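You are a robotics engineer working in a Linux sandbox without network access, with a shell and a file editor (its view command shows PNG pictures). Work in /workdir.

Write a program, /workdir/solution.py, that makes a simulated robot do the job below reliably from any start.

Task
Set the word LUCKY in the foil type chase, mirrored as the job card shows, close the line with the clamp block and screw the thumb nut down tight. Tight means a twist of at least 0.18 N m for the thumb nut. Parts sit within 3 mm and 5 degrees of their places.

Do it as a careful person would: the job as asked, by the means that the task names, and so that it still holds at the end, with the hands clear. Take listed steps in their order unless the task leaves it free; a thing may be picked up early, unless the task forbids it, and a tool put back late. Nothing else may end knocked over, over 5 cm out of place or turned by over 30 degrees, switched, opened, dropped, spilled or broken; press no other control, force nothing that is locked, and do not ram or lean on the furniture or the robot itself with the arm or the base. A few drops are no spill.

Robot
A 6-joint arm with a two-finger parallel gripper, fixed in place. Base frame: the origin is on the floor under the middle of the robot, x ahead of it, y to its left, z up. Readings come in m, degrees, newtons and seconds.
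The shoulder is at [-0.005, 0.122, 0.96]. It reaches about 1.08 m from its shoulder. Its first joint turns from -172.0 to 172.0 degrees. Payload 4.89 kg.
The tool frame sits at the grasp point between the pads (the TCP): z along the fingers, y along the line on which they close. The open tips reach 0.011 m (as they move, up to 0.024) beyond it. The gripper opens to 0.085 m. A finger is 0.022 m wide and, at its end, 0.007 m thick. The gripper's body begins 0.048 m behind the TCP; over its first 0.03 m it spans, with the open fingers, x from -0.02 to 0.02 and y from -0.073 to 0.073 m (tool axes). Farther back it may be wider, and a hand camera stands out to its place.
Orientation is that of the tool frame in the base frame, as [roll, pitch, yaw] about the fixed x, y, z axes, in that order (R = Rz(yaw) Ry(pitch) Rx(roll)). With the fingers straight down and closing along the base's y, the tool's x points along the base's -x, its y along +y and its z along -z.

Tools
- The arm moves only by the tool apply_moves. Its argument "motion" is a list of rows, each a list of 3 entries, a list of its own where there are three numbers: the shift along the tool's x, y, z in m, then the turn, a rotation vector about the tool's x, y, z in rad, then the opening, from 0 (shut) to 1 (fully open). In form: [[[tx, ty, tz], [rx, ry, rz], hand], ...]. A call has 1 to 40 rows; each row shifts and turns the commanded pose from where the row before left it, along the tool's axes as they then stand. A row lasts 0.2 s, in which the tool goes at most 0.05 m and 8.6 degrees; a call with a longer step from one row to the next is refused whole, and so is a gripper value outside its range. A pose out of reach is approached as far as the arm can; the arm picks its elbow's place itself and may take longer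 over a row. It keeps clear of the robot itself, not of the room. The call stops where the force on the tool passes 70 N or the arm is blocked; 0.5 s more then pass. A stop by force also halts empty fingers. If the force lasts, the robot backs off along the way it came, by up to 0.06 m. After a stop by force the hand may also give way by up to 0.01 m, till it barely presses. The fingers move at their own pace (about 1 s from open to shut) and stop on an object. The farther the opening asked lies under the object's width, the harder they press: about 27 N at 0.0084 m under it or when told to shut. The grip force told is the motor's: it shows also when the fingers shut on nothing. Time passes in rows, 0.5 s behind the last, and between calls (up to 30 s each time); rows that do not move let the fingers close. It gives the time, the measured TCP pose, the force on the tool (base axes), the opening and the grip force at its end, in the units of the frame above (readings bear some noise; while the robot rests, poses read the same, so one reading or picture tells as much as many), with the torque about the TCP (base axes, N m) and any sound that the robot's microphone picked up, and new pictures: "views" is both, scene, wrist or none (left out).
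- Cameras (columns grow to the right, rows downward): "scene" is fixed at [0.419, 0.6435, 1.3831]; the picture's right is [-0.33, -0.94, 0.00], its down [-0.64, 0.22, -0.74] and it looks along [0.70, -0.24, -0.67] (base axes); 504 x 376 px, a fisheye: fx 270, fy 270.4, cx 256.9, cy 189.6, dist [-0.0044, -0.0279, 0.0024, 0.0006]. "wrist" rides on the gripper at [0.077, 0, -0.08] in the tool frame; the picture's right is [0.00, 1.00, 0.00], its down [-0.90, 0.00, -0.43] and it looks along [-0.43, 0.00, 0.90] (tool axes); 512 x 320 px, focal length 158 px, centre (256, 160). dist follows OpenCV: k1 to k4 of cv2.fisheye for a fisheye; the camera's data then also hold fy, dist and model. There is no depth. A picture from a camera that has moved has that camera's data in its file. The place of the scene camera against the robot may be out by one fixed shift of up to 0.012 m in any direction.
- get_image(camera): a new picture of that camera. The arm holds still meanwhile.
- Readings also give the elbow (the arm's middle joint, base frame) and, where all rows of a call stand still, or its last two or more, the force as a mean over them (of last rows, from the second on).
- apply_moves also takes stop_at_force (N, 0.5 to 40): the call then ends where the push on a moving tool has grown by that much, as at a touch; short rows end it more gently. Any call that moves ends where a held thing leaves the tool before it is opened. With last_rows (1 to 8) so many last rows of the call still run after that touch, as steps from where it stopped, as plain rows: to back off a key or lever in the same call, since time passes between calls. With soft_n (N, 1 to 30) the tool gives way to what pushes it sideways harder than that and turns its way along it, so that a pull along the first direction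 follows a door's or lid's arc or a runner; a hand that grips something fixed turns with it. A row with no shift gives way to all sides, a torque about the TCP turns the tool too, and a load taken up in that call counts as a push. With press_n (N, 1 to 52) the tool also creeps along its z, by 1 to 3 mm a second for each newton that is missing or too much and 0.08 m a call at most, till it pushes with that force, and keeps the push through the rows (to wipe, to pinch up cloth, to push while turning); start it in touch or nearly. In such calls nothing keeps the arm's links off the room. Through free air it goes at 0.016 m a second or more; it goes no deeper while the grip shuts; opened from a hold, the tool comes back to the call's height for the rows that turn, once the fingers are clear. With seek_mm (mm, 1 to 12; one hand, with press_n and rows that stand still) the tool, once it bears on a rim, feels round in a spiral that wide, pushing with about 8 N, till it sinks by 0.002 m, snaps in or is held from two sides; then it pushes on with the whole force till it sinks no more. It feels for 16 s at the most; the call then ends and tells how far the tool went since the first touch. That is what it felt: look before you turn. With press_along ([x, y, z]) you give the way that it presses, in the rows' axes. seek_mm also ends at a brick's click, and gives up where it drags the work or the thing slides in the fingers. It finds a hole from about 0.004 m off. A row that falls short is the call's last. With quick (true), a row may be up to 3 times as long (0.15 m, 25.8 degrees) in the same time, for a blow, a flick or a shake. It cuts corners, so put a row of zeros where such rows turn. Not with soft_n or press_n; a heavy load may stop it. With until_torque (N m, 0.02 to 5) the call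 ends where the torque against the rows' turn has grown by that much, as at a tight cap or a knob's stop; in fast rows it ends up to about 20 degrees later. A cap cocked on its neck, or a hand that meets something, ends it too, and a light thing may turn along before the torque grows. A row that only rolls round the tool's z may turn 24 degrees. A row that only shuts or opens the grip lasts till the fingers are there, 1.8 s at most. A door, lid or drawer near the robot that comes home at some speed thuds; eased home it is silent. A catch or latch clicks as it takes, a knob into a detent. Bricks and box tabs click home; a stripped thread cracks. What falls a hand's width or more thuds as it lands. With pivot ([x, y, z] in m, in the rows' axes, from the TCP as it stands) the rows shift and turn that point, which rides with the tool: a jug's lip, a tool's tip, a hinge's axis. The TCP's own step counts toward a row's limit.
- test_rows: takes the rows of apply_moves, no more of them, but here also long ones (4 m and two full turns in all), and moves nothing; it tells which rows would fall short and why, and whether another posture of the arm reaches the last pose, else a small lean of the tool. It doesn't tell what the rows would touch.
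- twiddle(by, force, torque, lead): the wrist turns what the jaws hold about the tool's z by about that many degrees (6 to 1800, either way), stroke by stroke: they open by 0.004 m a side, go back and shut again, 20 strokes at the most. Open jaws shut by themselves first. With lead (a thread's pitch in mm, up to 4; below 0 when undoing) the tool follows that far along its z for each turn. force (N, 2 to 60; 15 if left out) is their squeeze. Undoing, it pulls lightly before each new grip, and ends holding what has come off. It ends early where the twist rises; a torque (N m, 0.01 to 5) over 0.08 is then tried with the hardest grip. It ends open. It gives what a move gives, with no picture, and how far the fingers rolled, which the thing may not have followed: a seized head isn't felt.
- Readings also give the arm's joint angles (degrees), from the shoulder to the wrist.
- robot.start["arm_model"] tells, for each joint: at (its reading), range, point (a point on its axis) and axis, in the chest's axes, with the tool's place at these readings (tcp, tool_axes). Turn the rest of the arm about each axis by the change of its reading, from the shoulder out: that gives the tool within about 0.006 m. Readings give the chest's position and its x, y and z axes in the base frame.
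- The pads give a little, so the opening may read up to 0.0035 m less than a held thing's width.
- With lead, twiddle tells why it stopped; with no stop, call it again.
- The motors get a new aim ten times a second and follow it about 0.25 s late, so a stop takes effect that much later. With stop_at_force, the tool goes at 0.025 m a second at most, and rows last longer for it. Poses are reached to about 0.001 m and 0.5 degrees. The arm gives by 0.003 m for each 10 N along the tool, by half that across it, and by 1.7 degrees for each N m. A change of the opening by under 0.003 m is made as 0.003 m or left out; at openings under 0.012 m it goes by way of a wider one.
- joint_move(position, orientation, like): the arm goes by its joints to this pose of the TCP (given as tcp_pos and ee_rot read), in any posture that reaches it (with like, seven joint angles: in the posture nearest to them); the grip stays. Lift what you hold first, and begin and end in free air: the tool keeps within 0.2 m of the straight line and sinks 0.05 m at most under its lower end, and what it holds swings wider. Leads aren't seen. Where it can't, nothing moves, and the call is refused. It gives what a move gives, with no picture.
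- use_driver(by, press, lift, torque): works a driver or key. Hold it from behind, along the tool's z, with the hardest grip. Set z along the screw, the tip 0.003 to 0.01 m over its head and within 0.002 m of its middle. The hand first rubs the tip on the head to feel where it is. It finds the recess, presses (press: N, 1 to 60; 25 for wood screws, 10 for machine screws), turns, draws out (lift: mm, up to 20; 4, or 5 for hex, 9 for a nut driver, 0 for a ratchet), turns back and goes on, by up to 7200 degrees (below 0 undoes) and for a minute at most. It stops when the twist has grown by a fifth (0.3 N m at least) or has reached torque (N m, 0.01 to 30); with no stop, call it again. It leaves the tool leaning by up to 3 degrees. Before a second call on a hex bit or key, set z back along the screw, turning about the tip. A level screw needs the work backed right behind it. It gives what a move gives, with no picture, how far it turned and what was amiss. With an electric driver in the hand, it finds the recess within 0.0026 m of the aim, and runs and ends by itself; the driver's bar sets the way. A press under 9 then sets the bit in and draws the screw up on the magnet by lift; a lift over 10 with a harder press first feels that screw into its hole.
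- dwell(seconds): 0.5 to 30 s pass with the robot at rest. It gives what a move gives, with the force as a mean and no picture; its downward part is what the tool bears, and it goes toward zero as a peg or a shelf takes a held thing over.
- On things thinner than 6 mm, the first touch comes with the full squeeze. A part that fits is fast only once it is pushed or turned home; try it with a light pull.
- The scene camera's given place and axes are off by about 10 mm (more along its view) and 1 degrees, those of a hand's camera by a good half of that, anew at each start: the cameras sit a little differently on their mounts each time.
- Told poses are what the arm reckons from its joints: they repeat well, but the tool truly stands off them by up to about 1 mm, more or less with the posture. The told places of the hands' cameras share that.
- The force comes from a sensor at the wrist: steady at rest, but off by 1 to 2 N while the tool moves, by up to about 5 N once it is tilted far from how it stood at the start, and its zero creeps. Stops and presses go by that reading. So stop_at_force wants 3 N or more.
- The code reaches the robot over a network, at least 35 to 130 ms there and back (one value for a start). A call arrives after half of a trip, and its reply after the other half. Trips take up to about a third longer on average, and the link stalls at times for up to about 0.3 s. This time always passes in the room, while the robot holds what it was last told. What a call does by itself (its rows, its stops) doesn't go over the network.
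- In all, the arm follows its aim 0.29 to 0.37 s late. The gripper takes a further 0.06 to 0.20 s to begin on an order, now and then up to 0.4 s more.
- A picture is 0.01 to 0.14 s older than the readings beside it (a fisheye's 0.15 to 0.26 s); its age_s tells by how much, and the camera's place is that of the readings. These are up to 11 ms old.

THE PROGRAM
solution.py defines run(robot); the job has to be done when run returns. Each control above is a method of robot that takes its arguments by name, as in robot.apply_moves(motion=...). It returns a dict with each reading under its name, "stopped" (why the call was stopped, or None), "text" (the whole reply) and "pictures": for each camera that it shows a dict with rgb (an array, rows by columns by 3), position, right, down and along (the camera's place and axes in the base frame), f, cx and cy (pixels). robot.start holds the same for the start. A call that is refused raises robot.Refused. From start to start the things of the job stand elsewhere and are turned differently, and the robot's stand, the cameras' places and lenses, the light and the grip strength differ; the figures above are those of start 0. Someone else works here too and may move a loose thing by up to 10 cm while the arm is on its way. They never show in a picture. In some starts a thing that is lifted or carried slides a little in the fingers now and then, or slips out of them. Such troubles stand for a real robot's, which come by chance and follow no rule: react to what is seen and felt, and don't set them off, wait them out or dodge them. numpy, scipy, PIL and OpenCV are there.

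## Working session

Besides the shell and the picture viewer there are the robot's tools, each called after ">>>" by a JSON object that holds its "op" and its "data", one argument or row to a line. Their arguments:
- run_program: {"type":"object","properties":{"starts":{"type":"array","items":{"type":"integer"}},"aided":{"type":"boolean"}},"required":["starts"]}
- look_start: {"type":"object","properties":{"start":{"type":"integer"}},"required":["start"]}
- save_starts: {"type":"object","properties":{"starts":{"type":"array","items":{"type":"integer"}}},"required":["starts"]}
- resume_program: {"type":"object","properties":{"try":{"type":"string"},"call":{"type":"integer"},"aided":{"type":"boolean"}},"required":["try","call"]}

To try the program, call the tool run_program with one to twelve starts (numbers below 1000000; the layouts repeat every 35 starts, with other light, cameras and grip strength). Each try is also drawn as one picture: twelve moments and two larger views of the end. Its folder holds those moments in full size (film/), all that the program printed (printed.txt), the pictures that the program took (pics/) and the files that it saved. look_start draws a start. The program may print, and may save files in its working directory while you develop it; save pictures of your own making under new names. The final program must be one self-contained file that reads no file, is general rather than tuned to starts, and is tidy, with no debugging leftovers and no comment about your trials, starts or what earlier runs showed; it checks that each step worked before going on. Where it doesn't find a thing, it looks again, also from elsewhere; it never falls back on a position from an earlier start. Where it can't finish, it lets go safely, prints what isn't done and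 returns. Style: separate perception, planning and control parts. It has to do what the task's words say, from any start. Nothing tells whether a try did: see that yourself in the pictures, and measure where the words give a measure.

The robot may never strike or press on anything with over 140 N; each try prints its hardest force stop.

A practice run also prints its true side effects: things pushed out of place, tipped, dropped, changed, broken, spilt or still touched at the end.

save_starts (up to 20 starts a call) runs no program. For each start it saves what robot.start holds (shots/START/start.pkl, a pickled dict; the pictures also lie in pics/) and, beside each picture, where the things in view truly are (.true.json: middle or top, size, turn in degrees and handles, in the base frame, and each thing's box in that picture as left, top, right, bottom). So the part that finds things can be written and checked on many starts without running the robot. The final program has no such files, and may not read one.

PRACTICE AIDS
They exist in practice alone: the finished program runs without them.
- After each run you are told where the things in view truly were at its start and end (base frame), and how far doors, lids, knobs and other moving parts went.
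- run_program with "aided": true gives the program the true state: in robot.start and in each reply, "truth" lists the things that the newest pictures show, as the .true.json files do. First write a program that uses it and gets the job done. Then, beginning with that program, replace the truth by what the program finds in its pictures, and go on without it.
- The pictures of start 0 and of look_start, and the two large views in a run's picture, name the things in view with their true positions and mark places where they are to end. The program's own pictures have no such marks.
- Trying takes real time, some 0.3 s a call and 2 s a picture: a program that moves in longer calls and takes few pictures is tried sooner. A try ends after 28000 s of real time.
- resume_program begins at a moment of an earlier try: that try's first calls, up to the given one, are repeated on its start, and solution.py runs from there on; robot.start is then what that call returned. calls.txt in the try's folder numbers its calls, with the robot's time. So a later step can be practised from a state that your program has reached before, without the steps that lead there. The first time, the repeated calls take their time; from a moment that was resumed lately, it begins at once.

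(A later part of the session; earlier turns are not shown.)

```bash
cd /workdir && cat src/h_job.py
```

```text
# ======================================================================== the job

ATTEMPTS = 16               # for each part
SETTING_GAP = 5 * MM        # a type is lowered this far clear of the line, then slid up to it


class GiveUp(Exception):
    """The job cannot be finished."""


class Lookout:
    """Takes the camera round, and knows where the chase and the parts are."""

    def __init__(self, arm):
        self.arm = arm
        self.mount = Mount()
        self.chase = None
        self.seated = []            # the parts that are in their places
        self.overviews = []
        self.last_place = {}
        self.close_views = []

    def view(self):
        return View(self.arm.reading, self.mount)

    def path_to(self, pose):
        return over_the_top(self.arm.aim, pose, self.mount.bench_z + TRAVEL_HEIGHT)

    def look_from(self, poses):
        """A picture from the first of the poses that is in reach, or None."""
        for pose in poses:
            path = self.path_to(pose)
            if within_arms_length(pose) and self.arm.can_reach(path):
                if not self.arm.move(*path, look=True):
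                    return self.view()
        return None

    def look_at(self, target, distance, unlike=()):
        """A picture of the target along a line of sight that differs from those of some views."""
        return self.look_from(
            pose for pose in viewpoints(target, distance, self.mount.bench_z)
            if all(angle_between(pose.to_world(CAMERA_IN_HAND) - target, view.camera.p - target) > 20
                   for view in unlike))

    def sweep(self, toward):
        return filter(None, (self.look_from([pose]) for pose in lookouts(toward)))

    def survey(self):
        """Finds the chase, calibrates the camera over it and takes in its surroundings."""
        for view in self.sweep(bench_middle(self.view())):
            rough, score = spot_chase(view, view.hand.p, 0.42)
            if score > 0.42 and self.survey_around(rough):
                return
        raise GiveUp('the chase was not found')

    def survey_around(self, rough):
        views = list(filter(None, (self.look_from([pose]) for pose in calibration_poses(rough.p))))
        if len(views) < 3:
            return False
        calibrate(self.mount, views, rough.p)
        rough, score = max((spot_chase(view, rough.p, 0.16) for view in views), key=lambda f: f[1])
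        if score < 0.5:
            return False
        self.chase = settle_chase(views, rough)
        wide = [self.look_at(self.chase.to_world((x, 0, 0)), distance)
                for x, distance in ((0.2, 0.3), (-0.25, 0.21))]
        self.overviews = list(filter(None, wide))
        calibrate(self.mount, views + self.overviews, rough.p)
        self.chase = settle_chase(views, upright((*rough.p[:2], self.mount.bench_z), rough.yaw))
        return self.mount.known

    def seated_poses(self):
        return {part: self.chase @ seat(part) for part in self.seated}

    def follow_chase(self, view, held=None):
        """Brings the chase's pose up to date; False if it had been moved or is not seen."""
        view = view.without({**self.seated_poses(), **(held or {})})
        pose = fit_outline([view], chase_outline, self.chase)
        score = support(view, chase_outline, pose)
        trace('follow', self.chase.to_local(pose.p) * 1000, wrap(pose.yaw - self.chase.yaw), score)  #DBG
        if score > 0.45:
            self.chase = pose
            return True
        views = []
        for _ in range(3):
            views += filter(None, [self.look_at(self.chase.p, 0.26, views)])
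            rough, score = spot_chase(views[-1], self.chase.p, 0.25) if views else (None, 0)
            if score > 0.42:
                turned = 180 * (abs(wrap(rough.yaw - self.chase.yaw)) > 90)
                self.chase = fit_outline(views, chase_outline, rough @ upright((0, 0, 0), turned))
                return False
        raise GiveUp('the chase was lost from sight')

    def search_views(self, part):
        """Pictures in which to search for a part, each with the place to search around."""
        home = self.chase.to_world((-0.25 if part.letter else 0.2, 0, 0))
        if part not in self.last_place:
            yield from ((view, home) for view in self.overviews[::-1 if part.letter else 1])
        centre, distance = self.last_place.get(part, home), 0.22 if part.letter else 0.27
        around = [centre + turn(Z, self.chase.yaw + k * 90) @ (0.14, 0, 0) for k in range(4)]
        for place in (centre, *around, self.chase.p, home):
            yield self.look_at(np.append(place[:2], self.mount.bench_z), distance), place
        yield from ((view, view.hand.p) for view in self.sweep(centre))

    def sightings(self, view, forms, place, radius):
        if forms[0] is BLOCK:
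            view = view.without(self.seated_poses())
        found = sightings(view, forms, place, radius, self.chase)
        trace('sightings', forms[0].name, [(s.pose.p.round(3) * 1000, s.form.tipped, round(float(s.score), 2)) for s in found])  #DBG
        return found

    def locate(self, part):
        """A sighting of the part from close by. Once approached, it may have fallen over."""
        forms = forms_of(part) if part in self.last_place else [part]
        misses = []
        for view, place in self.search_views(part):
            candidates = self.sightings(view, forms, place, 0.3) if view else []
            for rough in sorted(candidates, key=lambda s: 2 * apart(s.pose.p, place) - s.score):
                tries = sum(apart(rough.pose.p, miss) < 0.025 for miss in misses)
                if rough.score > (0.25 if len(forms) > 1 else 0.35) and tries < (2 if rough.score > 0.97 else 1):
                    found = self.close_in(forms, rough.pose.p)
                    if found:
                        self.last_place[part] = found.pose.p
                        return found
                    misses.append(rough.pose.p)
        raise GiveUp(f'the {part.name} was not found')

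    def close_in(self, forms, place):
        """Looks from one side after another until the pictures agree on the part."""
        views, seen = [], []
        while len(views) - len(seen) < 2 and len(seen) < 4:
            view = self.look_at(place, 0.16, views[-3:])
            if view is None:
                return None
            views.append(view)
            found = max(self.sightings(view, forms, place, 0.14), default=None,
                        key=lambda sighting: sighting.score - 3 * apart(sighting.pose.p, place))
            if not found or found.score < 0.3 or (
                    found.form.letter and read_letter(view, found.pose) is not found.form):
                if not seen or seen[-1][1].form.letter:
                    continue
                found = seen[-1][1]
            if apart(found.pose.p, place) > 0.025:
                seen = []
            place = found.pose.p
            seen.append((view, found))
            if len(seen) > 1:
                found = triangulate(forms, seen)
                if found.score < 0.3 or is_sunk_in(self.chase, found.form, found.pose):
                    return None
                self.close_views = [view for view, _ in seen]
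                if found.score > {2: 0.85, 3: 0.68, 4: 0.55}[len(seen)] and self.orient(found):
                    return found
        return None

    def orient(self, found):
        """Settles which way round the part lies; False if the pictures leave it open."""
        form = found.form
        if form is BLOCK:
            sign = sum(hole_sign(view, found.pose) for view in self.close_views)
            trace('hole', sign)  #DBG
            found.pose = found.pose @ upright((0, 0, 0), 180 * (sign < 0))
            return abs(sign) > 0.2
        if form.fallen_from is NUT:
            found.tip_yaws = range(0, 360, 30) if form.is_round else (0,)
        elif form.fallen_from is BLOCK:
            found.tip_yaws = (0, 180)
        elif form.fallen_from:
            found.tip_yaws = self.letter_sides(form, found.pose)
        return True

    def letter_sides(self, form, pose):
        """The sides of a fallen type on which its letter may be, from a look at each."""
        patterns = {}
        for yaw in range(0, 360, 90):
            view = self.look_from(viewpoint(pose.p, pose.yaw + yaw, distance, lean)
                                  for distance, lean in ((0.2, -28), (0.19, -15)))
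            if view:
                patterns[yaw] = side_pattern(view, form, pose, yaw)
        trace('sides', patterns)  #DBG
        if max(patterns.values(), default=0) > 0.13:
            return (max(patterns, key=patterns.get),)
        return [yaw for yaw in range(0, 360, 90) if yaw not in patterns] or list(patterns)

    def track(self, form, expected):
        """The part's pose near where it is expected in the newest picture, or None."""
        view = self.view()
        pose = refine([view], form, expected, (0, 1) if form.is_round else ON_BENCH)
        score = likeness(view, form, pose)
        trace('track', form.name, expected.to_local(pose.p) * 1000, wrap(pose.yaw - expected.yaw), score)  #DBG
        return pose if score > (0.3 if form.fallen_from else 0.5) else None

    def see_in_place(self, part):
        """Whether the newest picture shows the part in its place in the chase."""
        view, place = self.view(), self.chase @ seat(part)
        pose = refine([view], part, place)
        trace('seated', part.name, place.to_local(pose.p) * 1000, wrap(pose.yaw - place.yaw), likeness(view, part, pose))  #DBG
        return likeness(view, part, pose) > 0.45 and self.is_in_place(part, pose)

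    def is_in_place(self, part, pose):
        error = (self.chase @ seat(part)).inverse() @ pose
        return np.linalg.norm(error.p) < 2.2 * MM and (part is NUT or abs(error.yaw) < 3.5)

    def confirm(self, part):
        """Looks, if need be from several sides, whether the part is in its place."""
        views = []
        for _ in range(3):
            if (self.follow_chase(self.view(), {part: self.chase @ seat(part)})
                    and self.see_in_place(part)):
                return True
            views += filter(None, [self.look_at((self.chase @ seat(part)).p, 0.18, views)])
        return False


class Setter:
    """Picks the parts up and seats them."""

    def __init__(self, robot):
        self.arm = Arm(robot)
        self.eyes = Lookout(self.arm)
        self.load = None
        self.pads_middle = 0.0      # along the tool's y, as the camera sees it

    def can_deliver(self, load, start, target, lead=()):
        path = [*load.path(start, target, self.eyes.mount.bench_z), load.hand_at(target)]
        return all(map(within_arms_length, path)) and self.arm.can_reach([*lead, *path])

    def targets(self, load, pose, use):
        """Where a part that is taken up at a pose may be put down."""
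        eyes = self.eyes
        if use == SEAT:
            return [eyes.chase @ seat(load.form)]
        views = eyes.overviews + eyes.close_views
        spots = free_spots(views, (pose.p + eyes.chase.p) / 2, eyes.mount.bench_z)
        return tipped_rests(load, spots, views) if use == TIP else level_rests(load, spots, pose.yaw)

    def plan(self, found, blocked):
        """The best grasp with which the arm can both reach the part and take it on."""
        form, pose = found.form, found.pose
        for grasp in ranked_grasps(found, self.eyes.close_views):
            hand, load = pose @ grasp.hand, Load(form, grasp.hand.inverse(), grasp.width)
            fetch = self.eyes.path_to(hand.shifted(0.04 * pose.R[:, 2])) + [hand]
            if (not is_ruled_out(hand, grasp.opening, blocked) and self.arm.can_reach(fetch)
                    and any(self.can_deliver(load, pose, target, fetch)
                            for target in self.targets(load, pose, grasp.use))):
                trace('plan', form.name, grasp.use, grasp.hand.p * 1000, wrap(grasp.hand.yaw + 180), np.degrees(np.arcsin(grasp.hand.R[2, 0])), grasp.opening)  #DBG
                return grasp
        raise GiveUp(f'the {form.name} cannot be reached')

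    def withdraw(self, opening, way=Z):
        self.arm.move(opening=opening)
        self.load = None
        self.arm.move(self.arm.aim.shifted(0.045 * way), pace=0.015, look=True)

    def let_go(self):
        self.withdraw(max(self.load.width + 2 * PLAYS[0], self.arm.opening))

    def pick(self, found, grasp):
        """Takes hold of the part; False if it has moved or the fingers meet something."""
        arm, up = self.arm, found.pose.R[:, 2]
        above = (found.pose @ grasp.hand).shifted(0.04 * up)
        if arm.move(*self.eyes.path_to(above), opening=grasp.opening, look=True):
            return False
        pose = self.eyes.track(found.form, found.pose)
        if pose is None:
            return False
        hand = pose @ grasp.hand @ Pose(-self.pads_middle * Y)
        arm.move(hand.shifted(0.033 * up))
        short = arm.feel(hand, 6, pace=3 * MM)
        trace('pick', short * 1000)  #DBG
        if short < 2 * MM:
            arm.move(opening=0)
            if abs(arm.reading['opening'] - grasp.width) < (5 if found.form.fallen_from else 3) * MM:
                middle = arm.pose.to_local(pose.p) * (1, 0, 1) + self.pads_middle * Y
                self.load = Load(found.form, Pose(middle, grasp.hand.R.T), arm.reading['opening'])
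                return True
        self.withdraw(grasp.opening, up)
        return False

    def still_holds(self):
        """False once the load has slipped out; it is then sought under the hand."""
        if self.load:
            self.eyes.last_place[self.load.form.whole] = (self.arm.pose @ self.load.pose).p
            if not self.arm.holds(self.load.width):
                trace('SLIPPED', self.load.form.name, self.arm.pose.p * 1000)  #DBG
                self.let_go()
        return self.load is not None

    def carry(self, target):
        """Takes the load over a target pose; False if it slipped out on the way."""
        arm, load = self.arm, self.load
        arm.move(*load.path(arm.aim @ load.pose, target, self.eyes.mount.bench_z), pace=0.025, look=True)
        return self.still_holds()

    def put_aside(self, use=MOVE):
        """Sets the load down on a bare patch of the bench, level or tipped over."""
        arm, load = self.arm, self.load
        for target in self.targets(load, arm.aim @ load.pose, use):
            if not self.can_deliver(load, arm.aim @ load.pose, target):
                continue
            if not self.carry(target):
                return
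            short = arm.feel(load.hand_at(target).shifted(-6 * MM * Z), 5, pace=3 * MM)
            trace('aside', use, target.p * 1000, short * 1000)  #DBG
            if not self.still_holds():
                return
            if short < 14 * MM:
                break
        else:
            arm.feel(arm.aim.shifted(-0.1 * Z), 5, pace=3 * MM)
        self.let_go()

    def sight_in(self):
        """Measures the load and the chase in one picture; False if either is in doubt."""
        view, part = self.eyes.view(), self.load.form
        expected = view.hand @ self.load.pose
        steady = refine([view], part, expected, ON_BENCH if part is BLOCK else (0, 1))
        slid = refine([view], part, steady, IN_PADS)
        scores = [likeness(view, part, pose) for pose in (steady, slid)]
        trace('inhand', part.name, (view.hand.to_local(steady.p) - self.load.pose.p) * 1000, wrap(steady.yaw - expected.yaw), (view.hand.to_local(slid.p) - self.load.pose.p) * 1000, np.degrees(rotvec(view.hand.R.T @ slid.R @ self.load.pose.R.T)), np.array(scores))  #DBG
        pose = slid if scores[1] > scores[0] + 0.06 else steady
        if max(scores) < 0.5:
            return False
        self.load.pose = view.hand.inverse() @ pose
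        self.pads_middle = float(np.clip(self.load.pose.p[1], -2 * MM, 2 * MM))
        return self.eyes.follow_chase(view, {part: pose})

    def lower(self):
        """Lowers the load into the chase, a type a little clear of the line; False if it fails."""
        arm, eyes, load = self.arm, self.eyes, self.load
        place = seat(load.form).shifted(SETTING_GAP * X if load.form.letter else 0)
        for dx, dy in ((0, 0), (0, 0), (0, 0.7), (0, -0.7), (-1.2, 0), (1.2, 0)):
            if not self.carry(eyes.chase @ place):
                return False
            if not self.sight_in():
                continue
            hand = load.hand_at(eyes.chase @ place.shifted((dx * MM, dy * MM, 0)))
            arm.move(hand.shifted(0.032 * Z), pace=0.01)
            if not self.still_holds():
                return False
            arm.feel(hand.shifted(-3 * MM * Z), 5)
            touch = arm.pose.p[2] - hand.p[2]
            trace('lower', load.form.name, dx, dy, 'err', eyes.chase.R.T @ (arm.pose.p - hand.p) * 1000, wrap(arm.pose.yaw - hand.yaw), 'T', eyes.chase.R.T @ arm.reading['wrist_torque'])  #DBG
            if load.form is NUT and arm.holds(load.width):
                arm.seek()
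                trace('seek', eyes.chase.R.T @ (arm.pose.p - hand.p) * 1000)  #DBG
            if not self.still_holds():
                return False
            height = arm.pose.p[2] - hand.p[2]
            if 2 * MM < height > touch - 3 * MM if load.form is NUT else height < 7 * MM:
                return True
        return False

    def push_home(self):
        """Slides the load toward the head of the line until it meets it."""
        arm, way = self.arm, -self.eyes.chase.R[:, 0]
        arm.move(arm.aim.shifted(1.2 * MM * Z))
        reach = SETTING_GAP + 5 * MM if self.load.form.letter else 2 * MM
        short = arm.feel(arm.aim.shifted(reach * way), 4, pace=MM)
        trace('push', (reach - short) * 1000, self.eyes.chase.R.T @ arm.reading['force'])  #DBG

    def tighten(self):
        """Screws the held nut down; True if it came tight."""
        total = 0  #DBG
        for _ in range(4):
            rolled, tight = self.arm.screw(720)
            total += rolled  #DBG
            trace('screw', total, tight, self.arm.pose.p * 1000)  #DBG
            if tight:
                return True
        return False

    def install(self, part):
        """Finds, picks up and seats a part, and tries again until it is seen in its place."""
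        eyes, blocked = self.eyes, []
        for _ in range(ATTEMPTS):
            found = eyes.locate(part)
            if found.form is part is not NUT and eyes.is_in_place(part, found.pose):
                return
            grasp = self.plan(found, blocked)
            if not self.pick(found, grasp):
                blocked.append((found.pose @ grasp.hand, grasp.opening))
                continue
            if not (grasp.use == SEAT and self.lower()):
                if self.load:
                    self.put_aside(TIP if grasp.use == TIP else MOVE)
                continue
            if part is NUT:
                fast = self.tighten()
            else:
                self.push_home()
                fast = True
            self.let_go()
            if fast and eyes.confirm(part):
                return
        raise GiveUp(f'the {part.name} could not be seated')

    def stand_clear(self):
        if self.load and self.still_holds():
            self.put_aside()
        lift = raised(self.arm.aim, self.eyes.mount.bench_z + 0.16)
        if self.arm.can_reach([lift]):
            self.arm.move(lift)


def run(robot):
    setter = Setter(robot)
    steps = [*LINE, BLOCK, NUT]
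    try:
        setter.eyes.survey()
        for part in steps:
            setter.install(part)
            setter.eyes.seated.append(part)
        print('Done: the word is set, the line closed and the nut tight.')
    except (GiveUp, robot.Refused) as reason:
        left = ', '.join(part.name for part in steps if part not in setter.eyes.seated)
        print(f'Not done: {left} ({reason}).')
    setter.stand_clear()
```

```bash
cd /workdir && cat src/c_shapes.py src/c_tglyph.py src/d_find.py
```

```text
# ======================================================================== perception: outlines
# An outline maps the eye's position in a thing's frame to the points on the thing's
# visible edges and the edges' directions there.

def line(a, b, spacing=3 * MM):
    a, b = np.array(a, float), np.array(b, float)
    count = max(2, round(np.linalg.norm(b - a) / spacing))
    points = a + (b - a) * ((np.arange(count) + 1) / (count + 1))[:, None]
    return np.hstack([points, np.tile(unit(b - a), (count, 1))])


def circle(centre, radius, count):
    angles = np.arange(count) * 2 * np.pi / count
    cos, sin, zero = np.cos(angles), np.sin(angles), np.zeros(count)
    return np.column_stack([np.column_stack([cos, sin, zero]) * radius + centre, -sin, cos, zero])


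def rectangle(x0, x1, y, z, spacing=3 * MM):
    corners = [(x0, -y, z), (x1, -y, z), (x1, y, z), (x0, y, z)]
    return np.vstack([line(corners[k - 1], corners[k], spacing * (1 if k % 2 else 0.6))
                      for k in range(4)])


def cylinder_sides(eye, x, radius, z0, z1):
    across = unit(np.cross(Z, eye - x * X)) * radius
    return np.vstack([line(x * X + z0 * Z + side, x * X + z1 * Z + side, 2 * MM)
                      for side in (across, -across)])


def box_outline(size):
    half = np.array(size) / 2

    def outline(eye):
        edges = []
        for along, i, j in ((0, 1, 2), (1, 0, 2), (2, 0, 1)):
            for si, sj in ((1, 1), (1, -1), (-1, 1), (-1, -1)):
                if si * eye[i] > half[i] or sj * eye[j] > half[j]:
                    middle, reach = np.zeros(3), np.eye(3)[along] * half[along]
                    middle[[i, j]] = si * half[i], sj * half[j]
                    edges.append(line(middle - reach, middle + reach, 2 * MM))
        return np.vstack(edges)
    return outline


def cylinder_outline(eye, radius, z0, z1, count):
    rims = [circle(z * Z, radius, count) for z in (z0, z1)]
    return np.vstack([rim[end_in_sight | (rim[:, :2] @ eye[:2] > radius ** 2)]
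                      for rim, end_in_sight in zip(rims, (eye[2] < z0, eye[2] > z1))]
                     + [cylinder_sides(eye, 0, radius, z0, z1)])


def nut_outline(eye):
    radius, top = NUT.half[0] - 0.5 * MM, NUT.half[2] - 0.3 * MM
    waist = top - KNURL_HEIGHT
    hub = cylinder_outline(eye, HUB_RADIUS, -NUT.half[2], waist, 20)
    if eye[2] > waist:
        sight = hub[:, :3] + (eye - hub[:, :3]) * (waist - hub[:, 2:3]) / (eye[2] - hub[:, 2:3])
        hub = hub[np.linalg.norm(sight[:, :2], axis=1) > radius + MM]
    return np.vstack([cylinder_outline(eye, radius, waist, top, 40), hub])


def stud_outline(eye):
    return np.vstack([circle((STUD_X, 0, STUD_Z), STUD_RADIUS, 8),
                      cylinder_sides(eye, STUD_X, STUD_RADIUS, WALL_Z - 4 * MM, STUD_Z)])


PLATE_EDGES = rectangle(-94.3 * MM, 94.3 * MM, 36.8 * MM, 15.3 * MM, 5 * MM)
FRAME_EDGES = np.vstack([rectangle(-91 * MM, 85 * MM, 22.1 * MM, WALL_Z, 5 * MM),
                         rectangle(HEAD_X - 0.2 * MM, FOOT_X, CHANNEL_Y, WALL_Z, 5 * MM)])
BOLT_EDGES = np.vstack([circle((x * MM, y * MM, FLOOR_Z), 2.7 * MM, 8)
                        for x in (-70, 0, 70) for y in (-30, 30)])


def chase_outline(eye):
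    low = np.vstack([PLATE_EDGES, BOLT_EDGES])
    sight = low[:, :3] + (eye - low[:, :3]) * (WALL_Z - low[:, 2:3]) / (eye[2] - low[:, 2:3])
    behind_frame = (np.abs(sight[:, 0] + 3 * MM) < 89 * MM) & (np.abs(sight[:, 1]) < 23 * MM)
    return np.vstack([low[~behind_frame], FRAME_EDGES])


def outline_of(part):
    if part.whole is not NUT:
        return box_outline(part.size)
    axes = turn(Y, part.tipped)
    return lambda eye: nut_outline(eye @ axes) @ np.kron(np.eye(2), axes.T)


def trace_edges(view, outline, pose, reach):
    """For each edge point in sight: the edge found near it, its normal, offset and contrast."""
    edges = outline(pose.to_local(view.camera.p))
    pixels = view.project(pose.to_world(edges[:, :3]))
    ahead = view.project(pose.to_world(edges[:, :3] + 0.1 * MM * edges[:, 3:])) - pixels
    normals = ahead[:, ::-1] * (-1, 1) / (np.linalg.norm(ahead, axis=1, keepdims=True) + 1e-12)
    seen = view.is_clear(pixels + normals) & view.is_clear(pixels - normals)
    points, pixels, normals = edges[seen, :3], pixels[seen], normals[seen]
    steps = np.arange(-reach - 0.5, reach + 0.51, 0.25)
    profiles = sample(view.rgb, pixels[:, None] + normals[:, None] * steps[:, None])
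    slopes, steps = np.linalg.norm(profiles[:, 4:] - profiles[:, :-4], axis=-1), steps[2:-2]
    peak = np.argmax(slopes * (1 - 0.4 * (steps / reach) ** 2), axis=1)
    contrast = slopes[np.arange(len(peak)), peak]
    weights = np.clip(slopes - 0.6 * contrast[:, None], 1e-9, None)
    weights *= np.abs(steps - steps[peak, None]) < 1.1
    offsets = weights @ steps / weights.sum(1)
    return points, pixels + normals * offsets[:, None], normals, offsets, contrast


def support(view, outline, pose):
    """The share of the outline that the picture bears out; 0 if little of it is in sight."""
    points, _, _, offsets, contrast = trace_edges(view, outline, pose, 2.0)
    if len(points) < 0.25 * len(outline(pose.to_local(view.camera.p))):
        return 0.0
    return float(np.mean(np.exp(-(offsets / 0.9) ** 2) * np.clip(contrast / 14 - 0.4, 0, 1)))


ON_BENCH = (0, 1, 5)        # free to shift along x and y and to turn about z
IN_PADS = (0, 1, 2, 4)      # free to shift and to turn about the line between the pads
STEP_SCALE = np.array([MM] * 3 + [0.02] * 3)


def free_step(free, values):
    step = np.zeros(6)
    step[list(free)] = values
    return step * STEP_SCALE


def fit_outline(views, outline, pose, free=ON_BENCH, reaches=(4, 3, 2, 1.5, 1.5)):
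    """Moves the pose until the outline lies on the edges in the pictures."""
    def misfit(values):
        moved = pose.nudged(free_step(free, values))
        return np.concatenate([0.2 * values] + [
            np.sum((view.project(moved.to_world(points)) - found) * normals, axis=1)
            * np.clip(contrast / 20 - 0.3, 0, 1)
            for view, (points, found, normals, _, contrast) in zip(views, traces)])

    for reach in reaches:
        traces = [trace_edges(view, outline, pose, reach) for view in views]
        fit = least_squares(misfit, np.zeros(len(free)), loss='cauchy', f_scale=reach / 4,
                            max_nfev=12)
        pose = pose.nudged(free_step(free, fit.x))
    return pose


def edge_field(view, plane):
    """Edge strength (0 to 1) on the grid, with twice the edge's direction as its phase."""
    def slopes(image):
        return (cv2.Sobel(image, -1, 1, 0) + 1j * cv2.Sobel(image, -1, 0, 1)) / 8

    power = np.sum(np.abs(slopes(view.tones)) ** 2, axis=2)
    strength = power / (power + 0.04 ** 2) * cv2.erode(view.clear, None)
    squares = np.sum(slopes(view.rectify(view.tones, plane, cv2.INTER_CUBIC)) ** 2, axis=2)
    strength = view.rectify(strength.astype('f4'), plane) * view.is_steep(plane, 58)
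    return -squares / (np.abs(squares) + 1e-12) * strength


def peaks(scores, count, spacing):
    """The highest few cells of a score map that lie well apart."""
    scores, found = scores.copy(), []
    for _ in range(count):
        _, _, _, (col, row) = cv2.minMaxLoc(scores)
        found.append((row, col))
        cv2.circle(scores, (col, row), int(spacing), -9.0, -1)
    return found


def scan_outline(view, level_edges, base_z, yaws, centre, radius, count, step=2 * MM):
    """Rough poses at which sets of level edges match the picture best."""
    size = int(max(np.linalg.norm(edges[:, :2], axis=1).max() for edges in level_edges) / step) + 2
    scores = 0
    for edges in level_edges:
        plane = plane_grid(centre, base_z + edges[0, 2], radius, step)
        field = edge_field(view, plane)
        real, imag = (cv2.GaussianBlur(f.astype('f4'), (0, 0), 0.6) for f in (field.real, field.imag))
        layers = []
        for yaw in yaws:
            spin = np.exp(1j * np.radians(yaw))
            spots = (edges[:, 0] + 1j * edges[:, 1]) * spin / step + size * (1 + 1j)
            kernel = np.zeros((2 * size + 1,) * 2, np.complex64)
            np.add.at(kernel, (spots.imag.round().astype(int), spots.real.round().astype(int)),
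                      ((edges[:, 3] + 1j * edges[:, 4]) * spin) ** 2)
            layers.append(cv2.filter2D(real, -1, kernel.real.copy())
                          + cv2.filter2D(imag, -1, kernel.imag.copy()))
        scores = scores + np.array(layers)
    return [upright((*plane[row, col, :2], base_z), yaws[np.argmax(scores[:, row, col])])
            for row, col in peaks(scores.max(0), count, 0.015 / step)]


# ======================================================================== perception: letters

@lru_cache(maxsize=None)
def letter_face(letter, step, margin):
    """A grid of points on the type's top, and how far each lies outside the ink."""
    half = TYPES[letter].half
    x, y = (np.arange(-n, n + 1) * step for n in ((half[:2] - margin) // step))
    points = np.dstack([*np.meshgrid(x, y), np.full((len(y), len(x)), half[2] - 0.2 * MM)])
    outside = np.full(points.shape[:2], 1.0)
    for stroke in FONT[letter][1]:
        corners = np.array(stroke) * MM
        for a, b in zip(corners, corners[1:]):
            along, offsets = unit(b - a), points[..., :2] - (a + b) / 2
            past_end = np.abs(offsets @ along) - np.linalg.norm(b - a) / 2 - 0.9 * MM
            beside = np.abs(offsets @ (-along[1], along[0])) - 1.6 * MM
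            outside = np.minimum(outside, np.maximum(past_end, beside))
    return points, outside


def ink(outside, view, point):
    """The letter as blurred as the view shows it at that point."""
    pixel = np.linalg.norm(point - view.camera.p) / view.f
    return 1 / (1 + np.exp(outside / (0.4 * pixel)))


def standardised(values):
    return (values - values.mean()) / (values.std() + 1e-6)


class Glyph:
    """Compares a type's letter with what one view shows near a pose."""

    def __init__(self, view, part, pose):
        points, outside = letter_face(part.letter, 0.7 * MM, 0.6 * MM)
        sight = points - pose.to_local(view.camera.p)
        behind = points[..., :2] - sight[..., :2] * RELIEF / sight[..., 2:]
        seen = np.all(np.abs(behind) < part.half[:2] - 0.9 * MM, axis=2) & (sight[..., 2] < 0)
        seen &= view.is_clear(view.project(pose.to_world(points)))
        self.view, self.points, self.enough = view, points[seen], seen.mean() > 0.55
        self.expected = standardised(ink(outside[seen], view, pose.p)) if self.enough else None

    def misfit(self, pose):
        shades = sample(self.view.rgb[..., 1], self.view.project(pose.to_world(self.points)))
        return (standardised(shades) - self.expected) / np.sqrt(2 * len(shades))

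    def match(self, pose):
        return float(1 - np.sum(self.misfit(pose) ** 2)) if self.enough else 0.0


def fit_letter(views, part, pose, free=ON_BENCH):
    """Moves the pose until the letter lies on the one in the pictures."""
    def moved(values):
        return pose.nudged(free_step(free, values - 1))

    def misfit(values):
        return np.concatenate([0.003 * (values - 1)]
                              + [glyph.misfit(moved(values)) for glyph in glyphs if glyph.enough])

    glyphs = [Glyph(view, part, pose) for view in views]
    return moved(least_squares(misfit, np.ones(len(free)), diff_step=0.1, xtol=1e-3, max_nfev=25).x)


def scan_letter(view, part, centre, radius, count, step=1.2 * MM):
    """Rough poses, at the height of the centre, at which the letter matches best."""
    points, outside = letter_face(part.letter, step, 1.5 * MM)
    template = ink(outside, view, centre).astype('f4')
    grid = plane_grid((0, 0), points[0, 0, 2], radius, step)
    found = []
    for yaw in np.arange(0, 90, 11.25):
        frame = upright(centre, yaw)
        plane = frame.to_world(grid)
        image = view.rectify(view.rgb[..., 1], plane)
        usable = view.rectify(view.clear, plane, cv2.INTER_NEAREST) * view.is_steep(plane, 58)
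        for quarter in range(4):
            turned = np.rot90(template, -quarter).copy()
            scores = cv2.matchTemplate(image, turned, cv2.TM_CCOEFF_NORMED)
            rows, cols = (n // 2 for n in turned.shape)
            scores *= cv2.erode(usable, np.ones((9, 9)))[rows:-rows, cols:-cols]
            found += [(scores[row, col], upright((*plane[row + rows, col + cols, :2], centre[2]),
                                                 yaw + 90 * quarter))
                      for row, col in peaks(scores, 2, 0.015 / step)]
    poses = []
    for _, pose in sorted(found, key=lambda entry: -entry[0]):
        if all(apart(pose.p, other.p) > 0.012 for other in poses):
            poses.append(pose)
    return poses[:count]

# ======================================================================== perception: the things

def bench_middle(view):
    """The middle of the wood in sight that the arm can reach."""
    plane = plane_grid((0, 0), view.mount.bench_z, 0.9, 0.02)
    wood = view.rectify(view.wood & view.clear, plane, cv2.INTER_NEAREST) > 0
    wood &= view.is_steep(plane, 65) & (np.linalg.norm(plane[..., :2], axis=2) < 0.9)
    return plane[wood].mean(0) if wood.any() else view.hand.p


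def chase_score(view, pose):
    """Its edges have to show, and it has to be a thing of metal that lies on wood."""
    around = view.share(view.wood, pose.to_world(rectangle(-0.11, 0.11, 0.052, 0)[:, :3]))
    within = view.share(view.wood, pose.to_world(rectangle(-0.088, 0.088, 0.03, FLOOR_Z)[:, :3]))
    return support(view, chase_outline, pose) * min(1, around / 0.35) * min(1, 1.25 * (1 - within))


def spot_chase(view, centre, radius):
    """The pose in one picture that looks most like the chase, and its score."""
    rough = scan_outline(view, [PLATE_EDGES, FRAME_EDGES], view.mount.bench_z,
                         np.arange(0, 180, 4.0), centre, radius, 4, 2.2 * MM)
    poses = [fit_outline([view], chase_outline, pose) for pose in rough]
    trace('spot', [round(chase_score(view, p), 2) for p in poses])  #DBG
    return max(((pose, chase_score(view, pose)) for pose in poses), key=lambda found: found[1])


def settle_chase(views, pose):
    """Fits the chase either way round, and keeps the way that also shows the stud."""
    def score(pose):
        return np.mean([support(view, chase_outline, pose) + 0.5 * support(view, stud_outline, pose)
                        for view in views])

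    poses = [fit_outline(views, chase_outline, pose @ upright((0, 0, 0), yaw)) for yaw in (0, 180)]
    trace('settle', [(p.p * 1000, round(p.yaw, 2), round(float(score(p)), 2)) for p in poses])  #DBG
    return max(poses, key=score)


def refine(views, part, pose, free=ON_BENCH):
    if part.letter:
        return fit_letter(views, part, pose, free)
    return fit_outline(views, outline_of(part), pose, free)


def likeness(view, part, pose):
    """How well the picture bears the part out at this pose: about 1 if it is there, else near 0."""
    if part.letter:
        return (Glyph(view, part, pose).match(pose) - 0.55) / 0.4
    on_rim = part.whole is NUT and not part.is_round
    top = plane_grid((0, 0), 0 if on_rim else 1, 0.6, 0.15).reshape(-1, 3) * part.half
    pixels = view.project(pose.to_world(top))
    seen = pixels[view.is_clear(pixels)]
    if len(seen) < 0.4 * len(top):
        return 0.0
    light, warm, red = sample(view.tints, seen).T
    if part.whole is BLOCK:
        colour = np.mean((light < -0.35) & (warm < 0.05))
    elif part is NUT:
        colour = np.mean((warm > -0.25) & (red < 0.45) & (np.abs(light - np.median(light)) < 0.25))
    else:
        gleam = (light > 0.03) & (warm > -0.25)
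        colour = min(1.0, 1.25 * np.mean(gleam | (sample(view.brass, seen, order=0) > 0)))
    return colour * (support(view, outline_of(part), pose) - 0.2) / 0.6


def scan_part(view, part, centre, radius, count):
    """Rough poses of a part whose middle is at the height of the centre."""
    if part.letter:
        return scan_letter(view, part, centre, radius, count)
    edges = outline_of(part)(10 * Z)
    edges = edges[np.abs(edges[:, 5]) < 0.8]
    edges[:, 2] = np.median(edges[:, 2])
    yaws = [0.0] if part.is_round else np.arange(0, 360 if part.whole is NUT else 180, 7.5)
    return scan_outline(view, [edges], centre[2], yaws, centre, radius, 2 * count, 1.5 * MM)


@dataclass
class Sighting:
    form: Part
    pose: Pose
    score: float
    tip_yaws: tuple = ()        # fallen: the ways, in its own frame, that are to be turned upward


def is_sunk_in(chase, form, pose):
    """Whether a part at this pose would be inside the chase's metal: then it is a likeness only."""
    points = box_corners(4.5 * MM - form.half, form.half - 4.5 * MM)
    points = np.vstack([points * (share, 1, 1) for share in (1, 0.3)])
    x, y, z = chase.to_local(pose.to_world(points * (0.7 if form.whole is NUT else 1))).T
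    in_plate = (np.abs(x) < 94 * MM) & (np.abs(y) < 36 * MM) & (z < FLOOR_Z)
    in_wall = (np.abs(x) < 85 * MM) & (np.abs(np.abs(y) - 18 * MM) < 4 * MM) & (z < WALL_Z)
    return bool(np.any(in_plate | in_wall))


def sightings(view, forms, centre, radius, chase, count=3):
    """The likeliest few sightings of a part around a place, the best first."""
    found = []
    for form in forms:
        for ground in (0, 13 * MM, 26 * MM):
            middle = np.array([*centre[:2], view.mount.bench_z + ground + form.half[2]])
            for rough in scan_part(view, form, middle, radius, count):
                pose = refine([view], form, rough)
                if not is_sunk_in(chase, form, pose):
                    found.append(Sighting(form, pose, likeness(view, form, pose)))
    best = []
    for sighting in sorted(found, key=lambda sighting: -sighting.score):
        if all(angle_between(sighting.pose.p - view.camera.p, other.pose.p - view.camera.p) > 3
               for other in best):
            best.append(sighting)
    return best[:count]


def read_letter(view, pose):
    """The type whose letter best explains the picture at this place."""
    def score(part):
        rough = scan_letter(view, part, pose.p, 0.02, 1)[0]
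        return likeness(view, part, fit_letter([view], part, rough))

    return max(TYPES.values(), key=score)


def has_brass_sides(views, part, pose):
    """A real type has; one that is printed on the job card has not."""
    shares = [0]
    for normal in (X, -X, Y, -Y):
        side = np.array([normal * part.half + np.cross(Z, normal) * along * MM + height * MM * Z
                         for along in (-5, 0, 5) for height in (0, 2, 4)])
        shares += [view.share(view.brass, pose.to_world(side)) for view in views
                   if unit(pose.to_local(view.camera.p)) @ normal > 0.15]
    return max(shares) > 0.5


def solve_pose(views, form, rough):
    """Fits a form to several views: level if that will do, else leaning on something."""
    def scored(pose):
        return Sighting(form, pose, np.mean([likeness(view, form, pose) for view in views]))

    level = refine(views, form, rough, (0, 1, 2, 5))
    clearance = level.p[2] - form.half[2] - views[0].mount.bench_z
    if clearance < 3 * MM:
        level = refine(views, form, level.shifted(-clearance * Z))
    best = scored(level)
    if best.score < 0.93:
        starts = [Pose(rough.p, rough.R @ turn(axis, 25)) for axis in (X, -X, Y, -Y)]
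        tilted = max((scored(refine(views, form, start, range(6))) for start in (level, *starts)),
                     key=lambda sighting: sighting.score)
        if 7 < tilted.pose.tilt < 50 and tilted.score > best.score + 0.08:
            best = tilted
        if form.letter and not has_brass_sides(views, form, best.pose):
            best.score = 0.0
    trace('  solve', np.array(form.size) * 1000, form.tipped, best.pose.p * 1000, round(best.pose.yaw, 1), 'ground', clearance * 1000, 'tilt', best.pose.tilt, best.score)  #DBG
    return best


def triangulate(forms, seen):
    """The sighting that best agrees with several (view, sighting) pairs."""
    rays = [(view.camera.p, unit(found.pose.p + found.form.half[2] * Z - view.camera.p))
            for view, found in seen]
    across = [np.eye(3) - np.outer(way, way) for _, way in rays]
    top = np.linalg.solve(sum(across), sum(a @ eye for a, (eye, _) in zip(across, rays)))
    views, fits = [view for view, _ in seen], []
    for form in forms:
        roughs = scan_part(views[0], form, top - form.half[2] * Z, 0.045, 1)
        rough = min(roughs, key=lambda pose: apart(pose.p, top))
        fits.append(solve_pose(views, form, rough))
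        if form.letter and fits[0].score > 0.9:
            break
    return max(fits, key=lambda sighting: sighting.score)


def side_pattern(view, form, pose, yaw):
    """How patterned the side that faces this way is: a type's letter face is, its others are not."""
    normal = turn(Z, yaw) @ X
    along = np.cross(Z, normal)
    a, b = (grid.ravel() for grid in np.meshgrid(*[np.linspace(-1, 1, 11)] * 2))
    inner = form.half - 3.5 * MM
    points = normal * form.half + np.outer(a, along * inner) + np.outer(b, Z * inner) - MM * Z
    shades = sample(view.tones[..., 0], view.project(pose.to_world(points)))
    trend = np.column_stack([np.ones_like(a), a, b])
    return float(np.std(shades - trend @ np.linalg.lstsq(trend, shades, rcond=None)[0]))


def hole_sign(view, pose):
    """Above 0 if the block's hole shows toward the pose's +x end, below 0 toward the other."""
    def contrast(x):
        disc, ring = (view.project(pose.to_world(np.vstack(
            [circle((x, 0, BLOCK.half[2]), radius * MM, 16)[:, :3] for radius in radii])))
            for radii in ((0.8, 1.6, 2.4), (5.2, 6.0)))
        return np.linalg.norm(sample(view.tones, disc).mean(0) - sample(view.tones, ring).mean(0))

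    return float(contrast(HOLE_X) - contrast(-HOLE_X))


def bare_ground(views, points):
    """Which of the points some view shows as bare wood, and which are in sight at all."""
    seen = [view.is_clear(view.project(points)) & view.is_steep(points, 58) for view in views]
    wood = [sample(view.wood, view.project(points), order=0) > 0 for view in views]
    return np.any(np.logical_and(seen, wood), axis=0), np.any(seen, axis=0)
```

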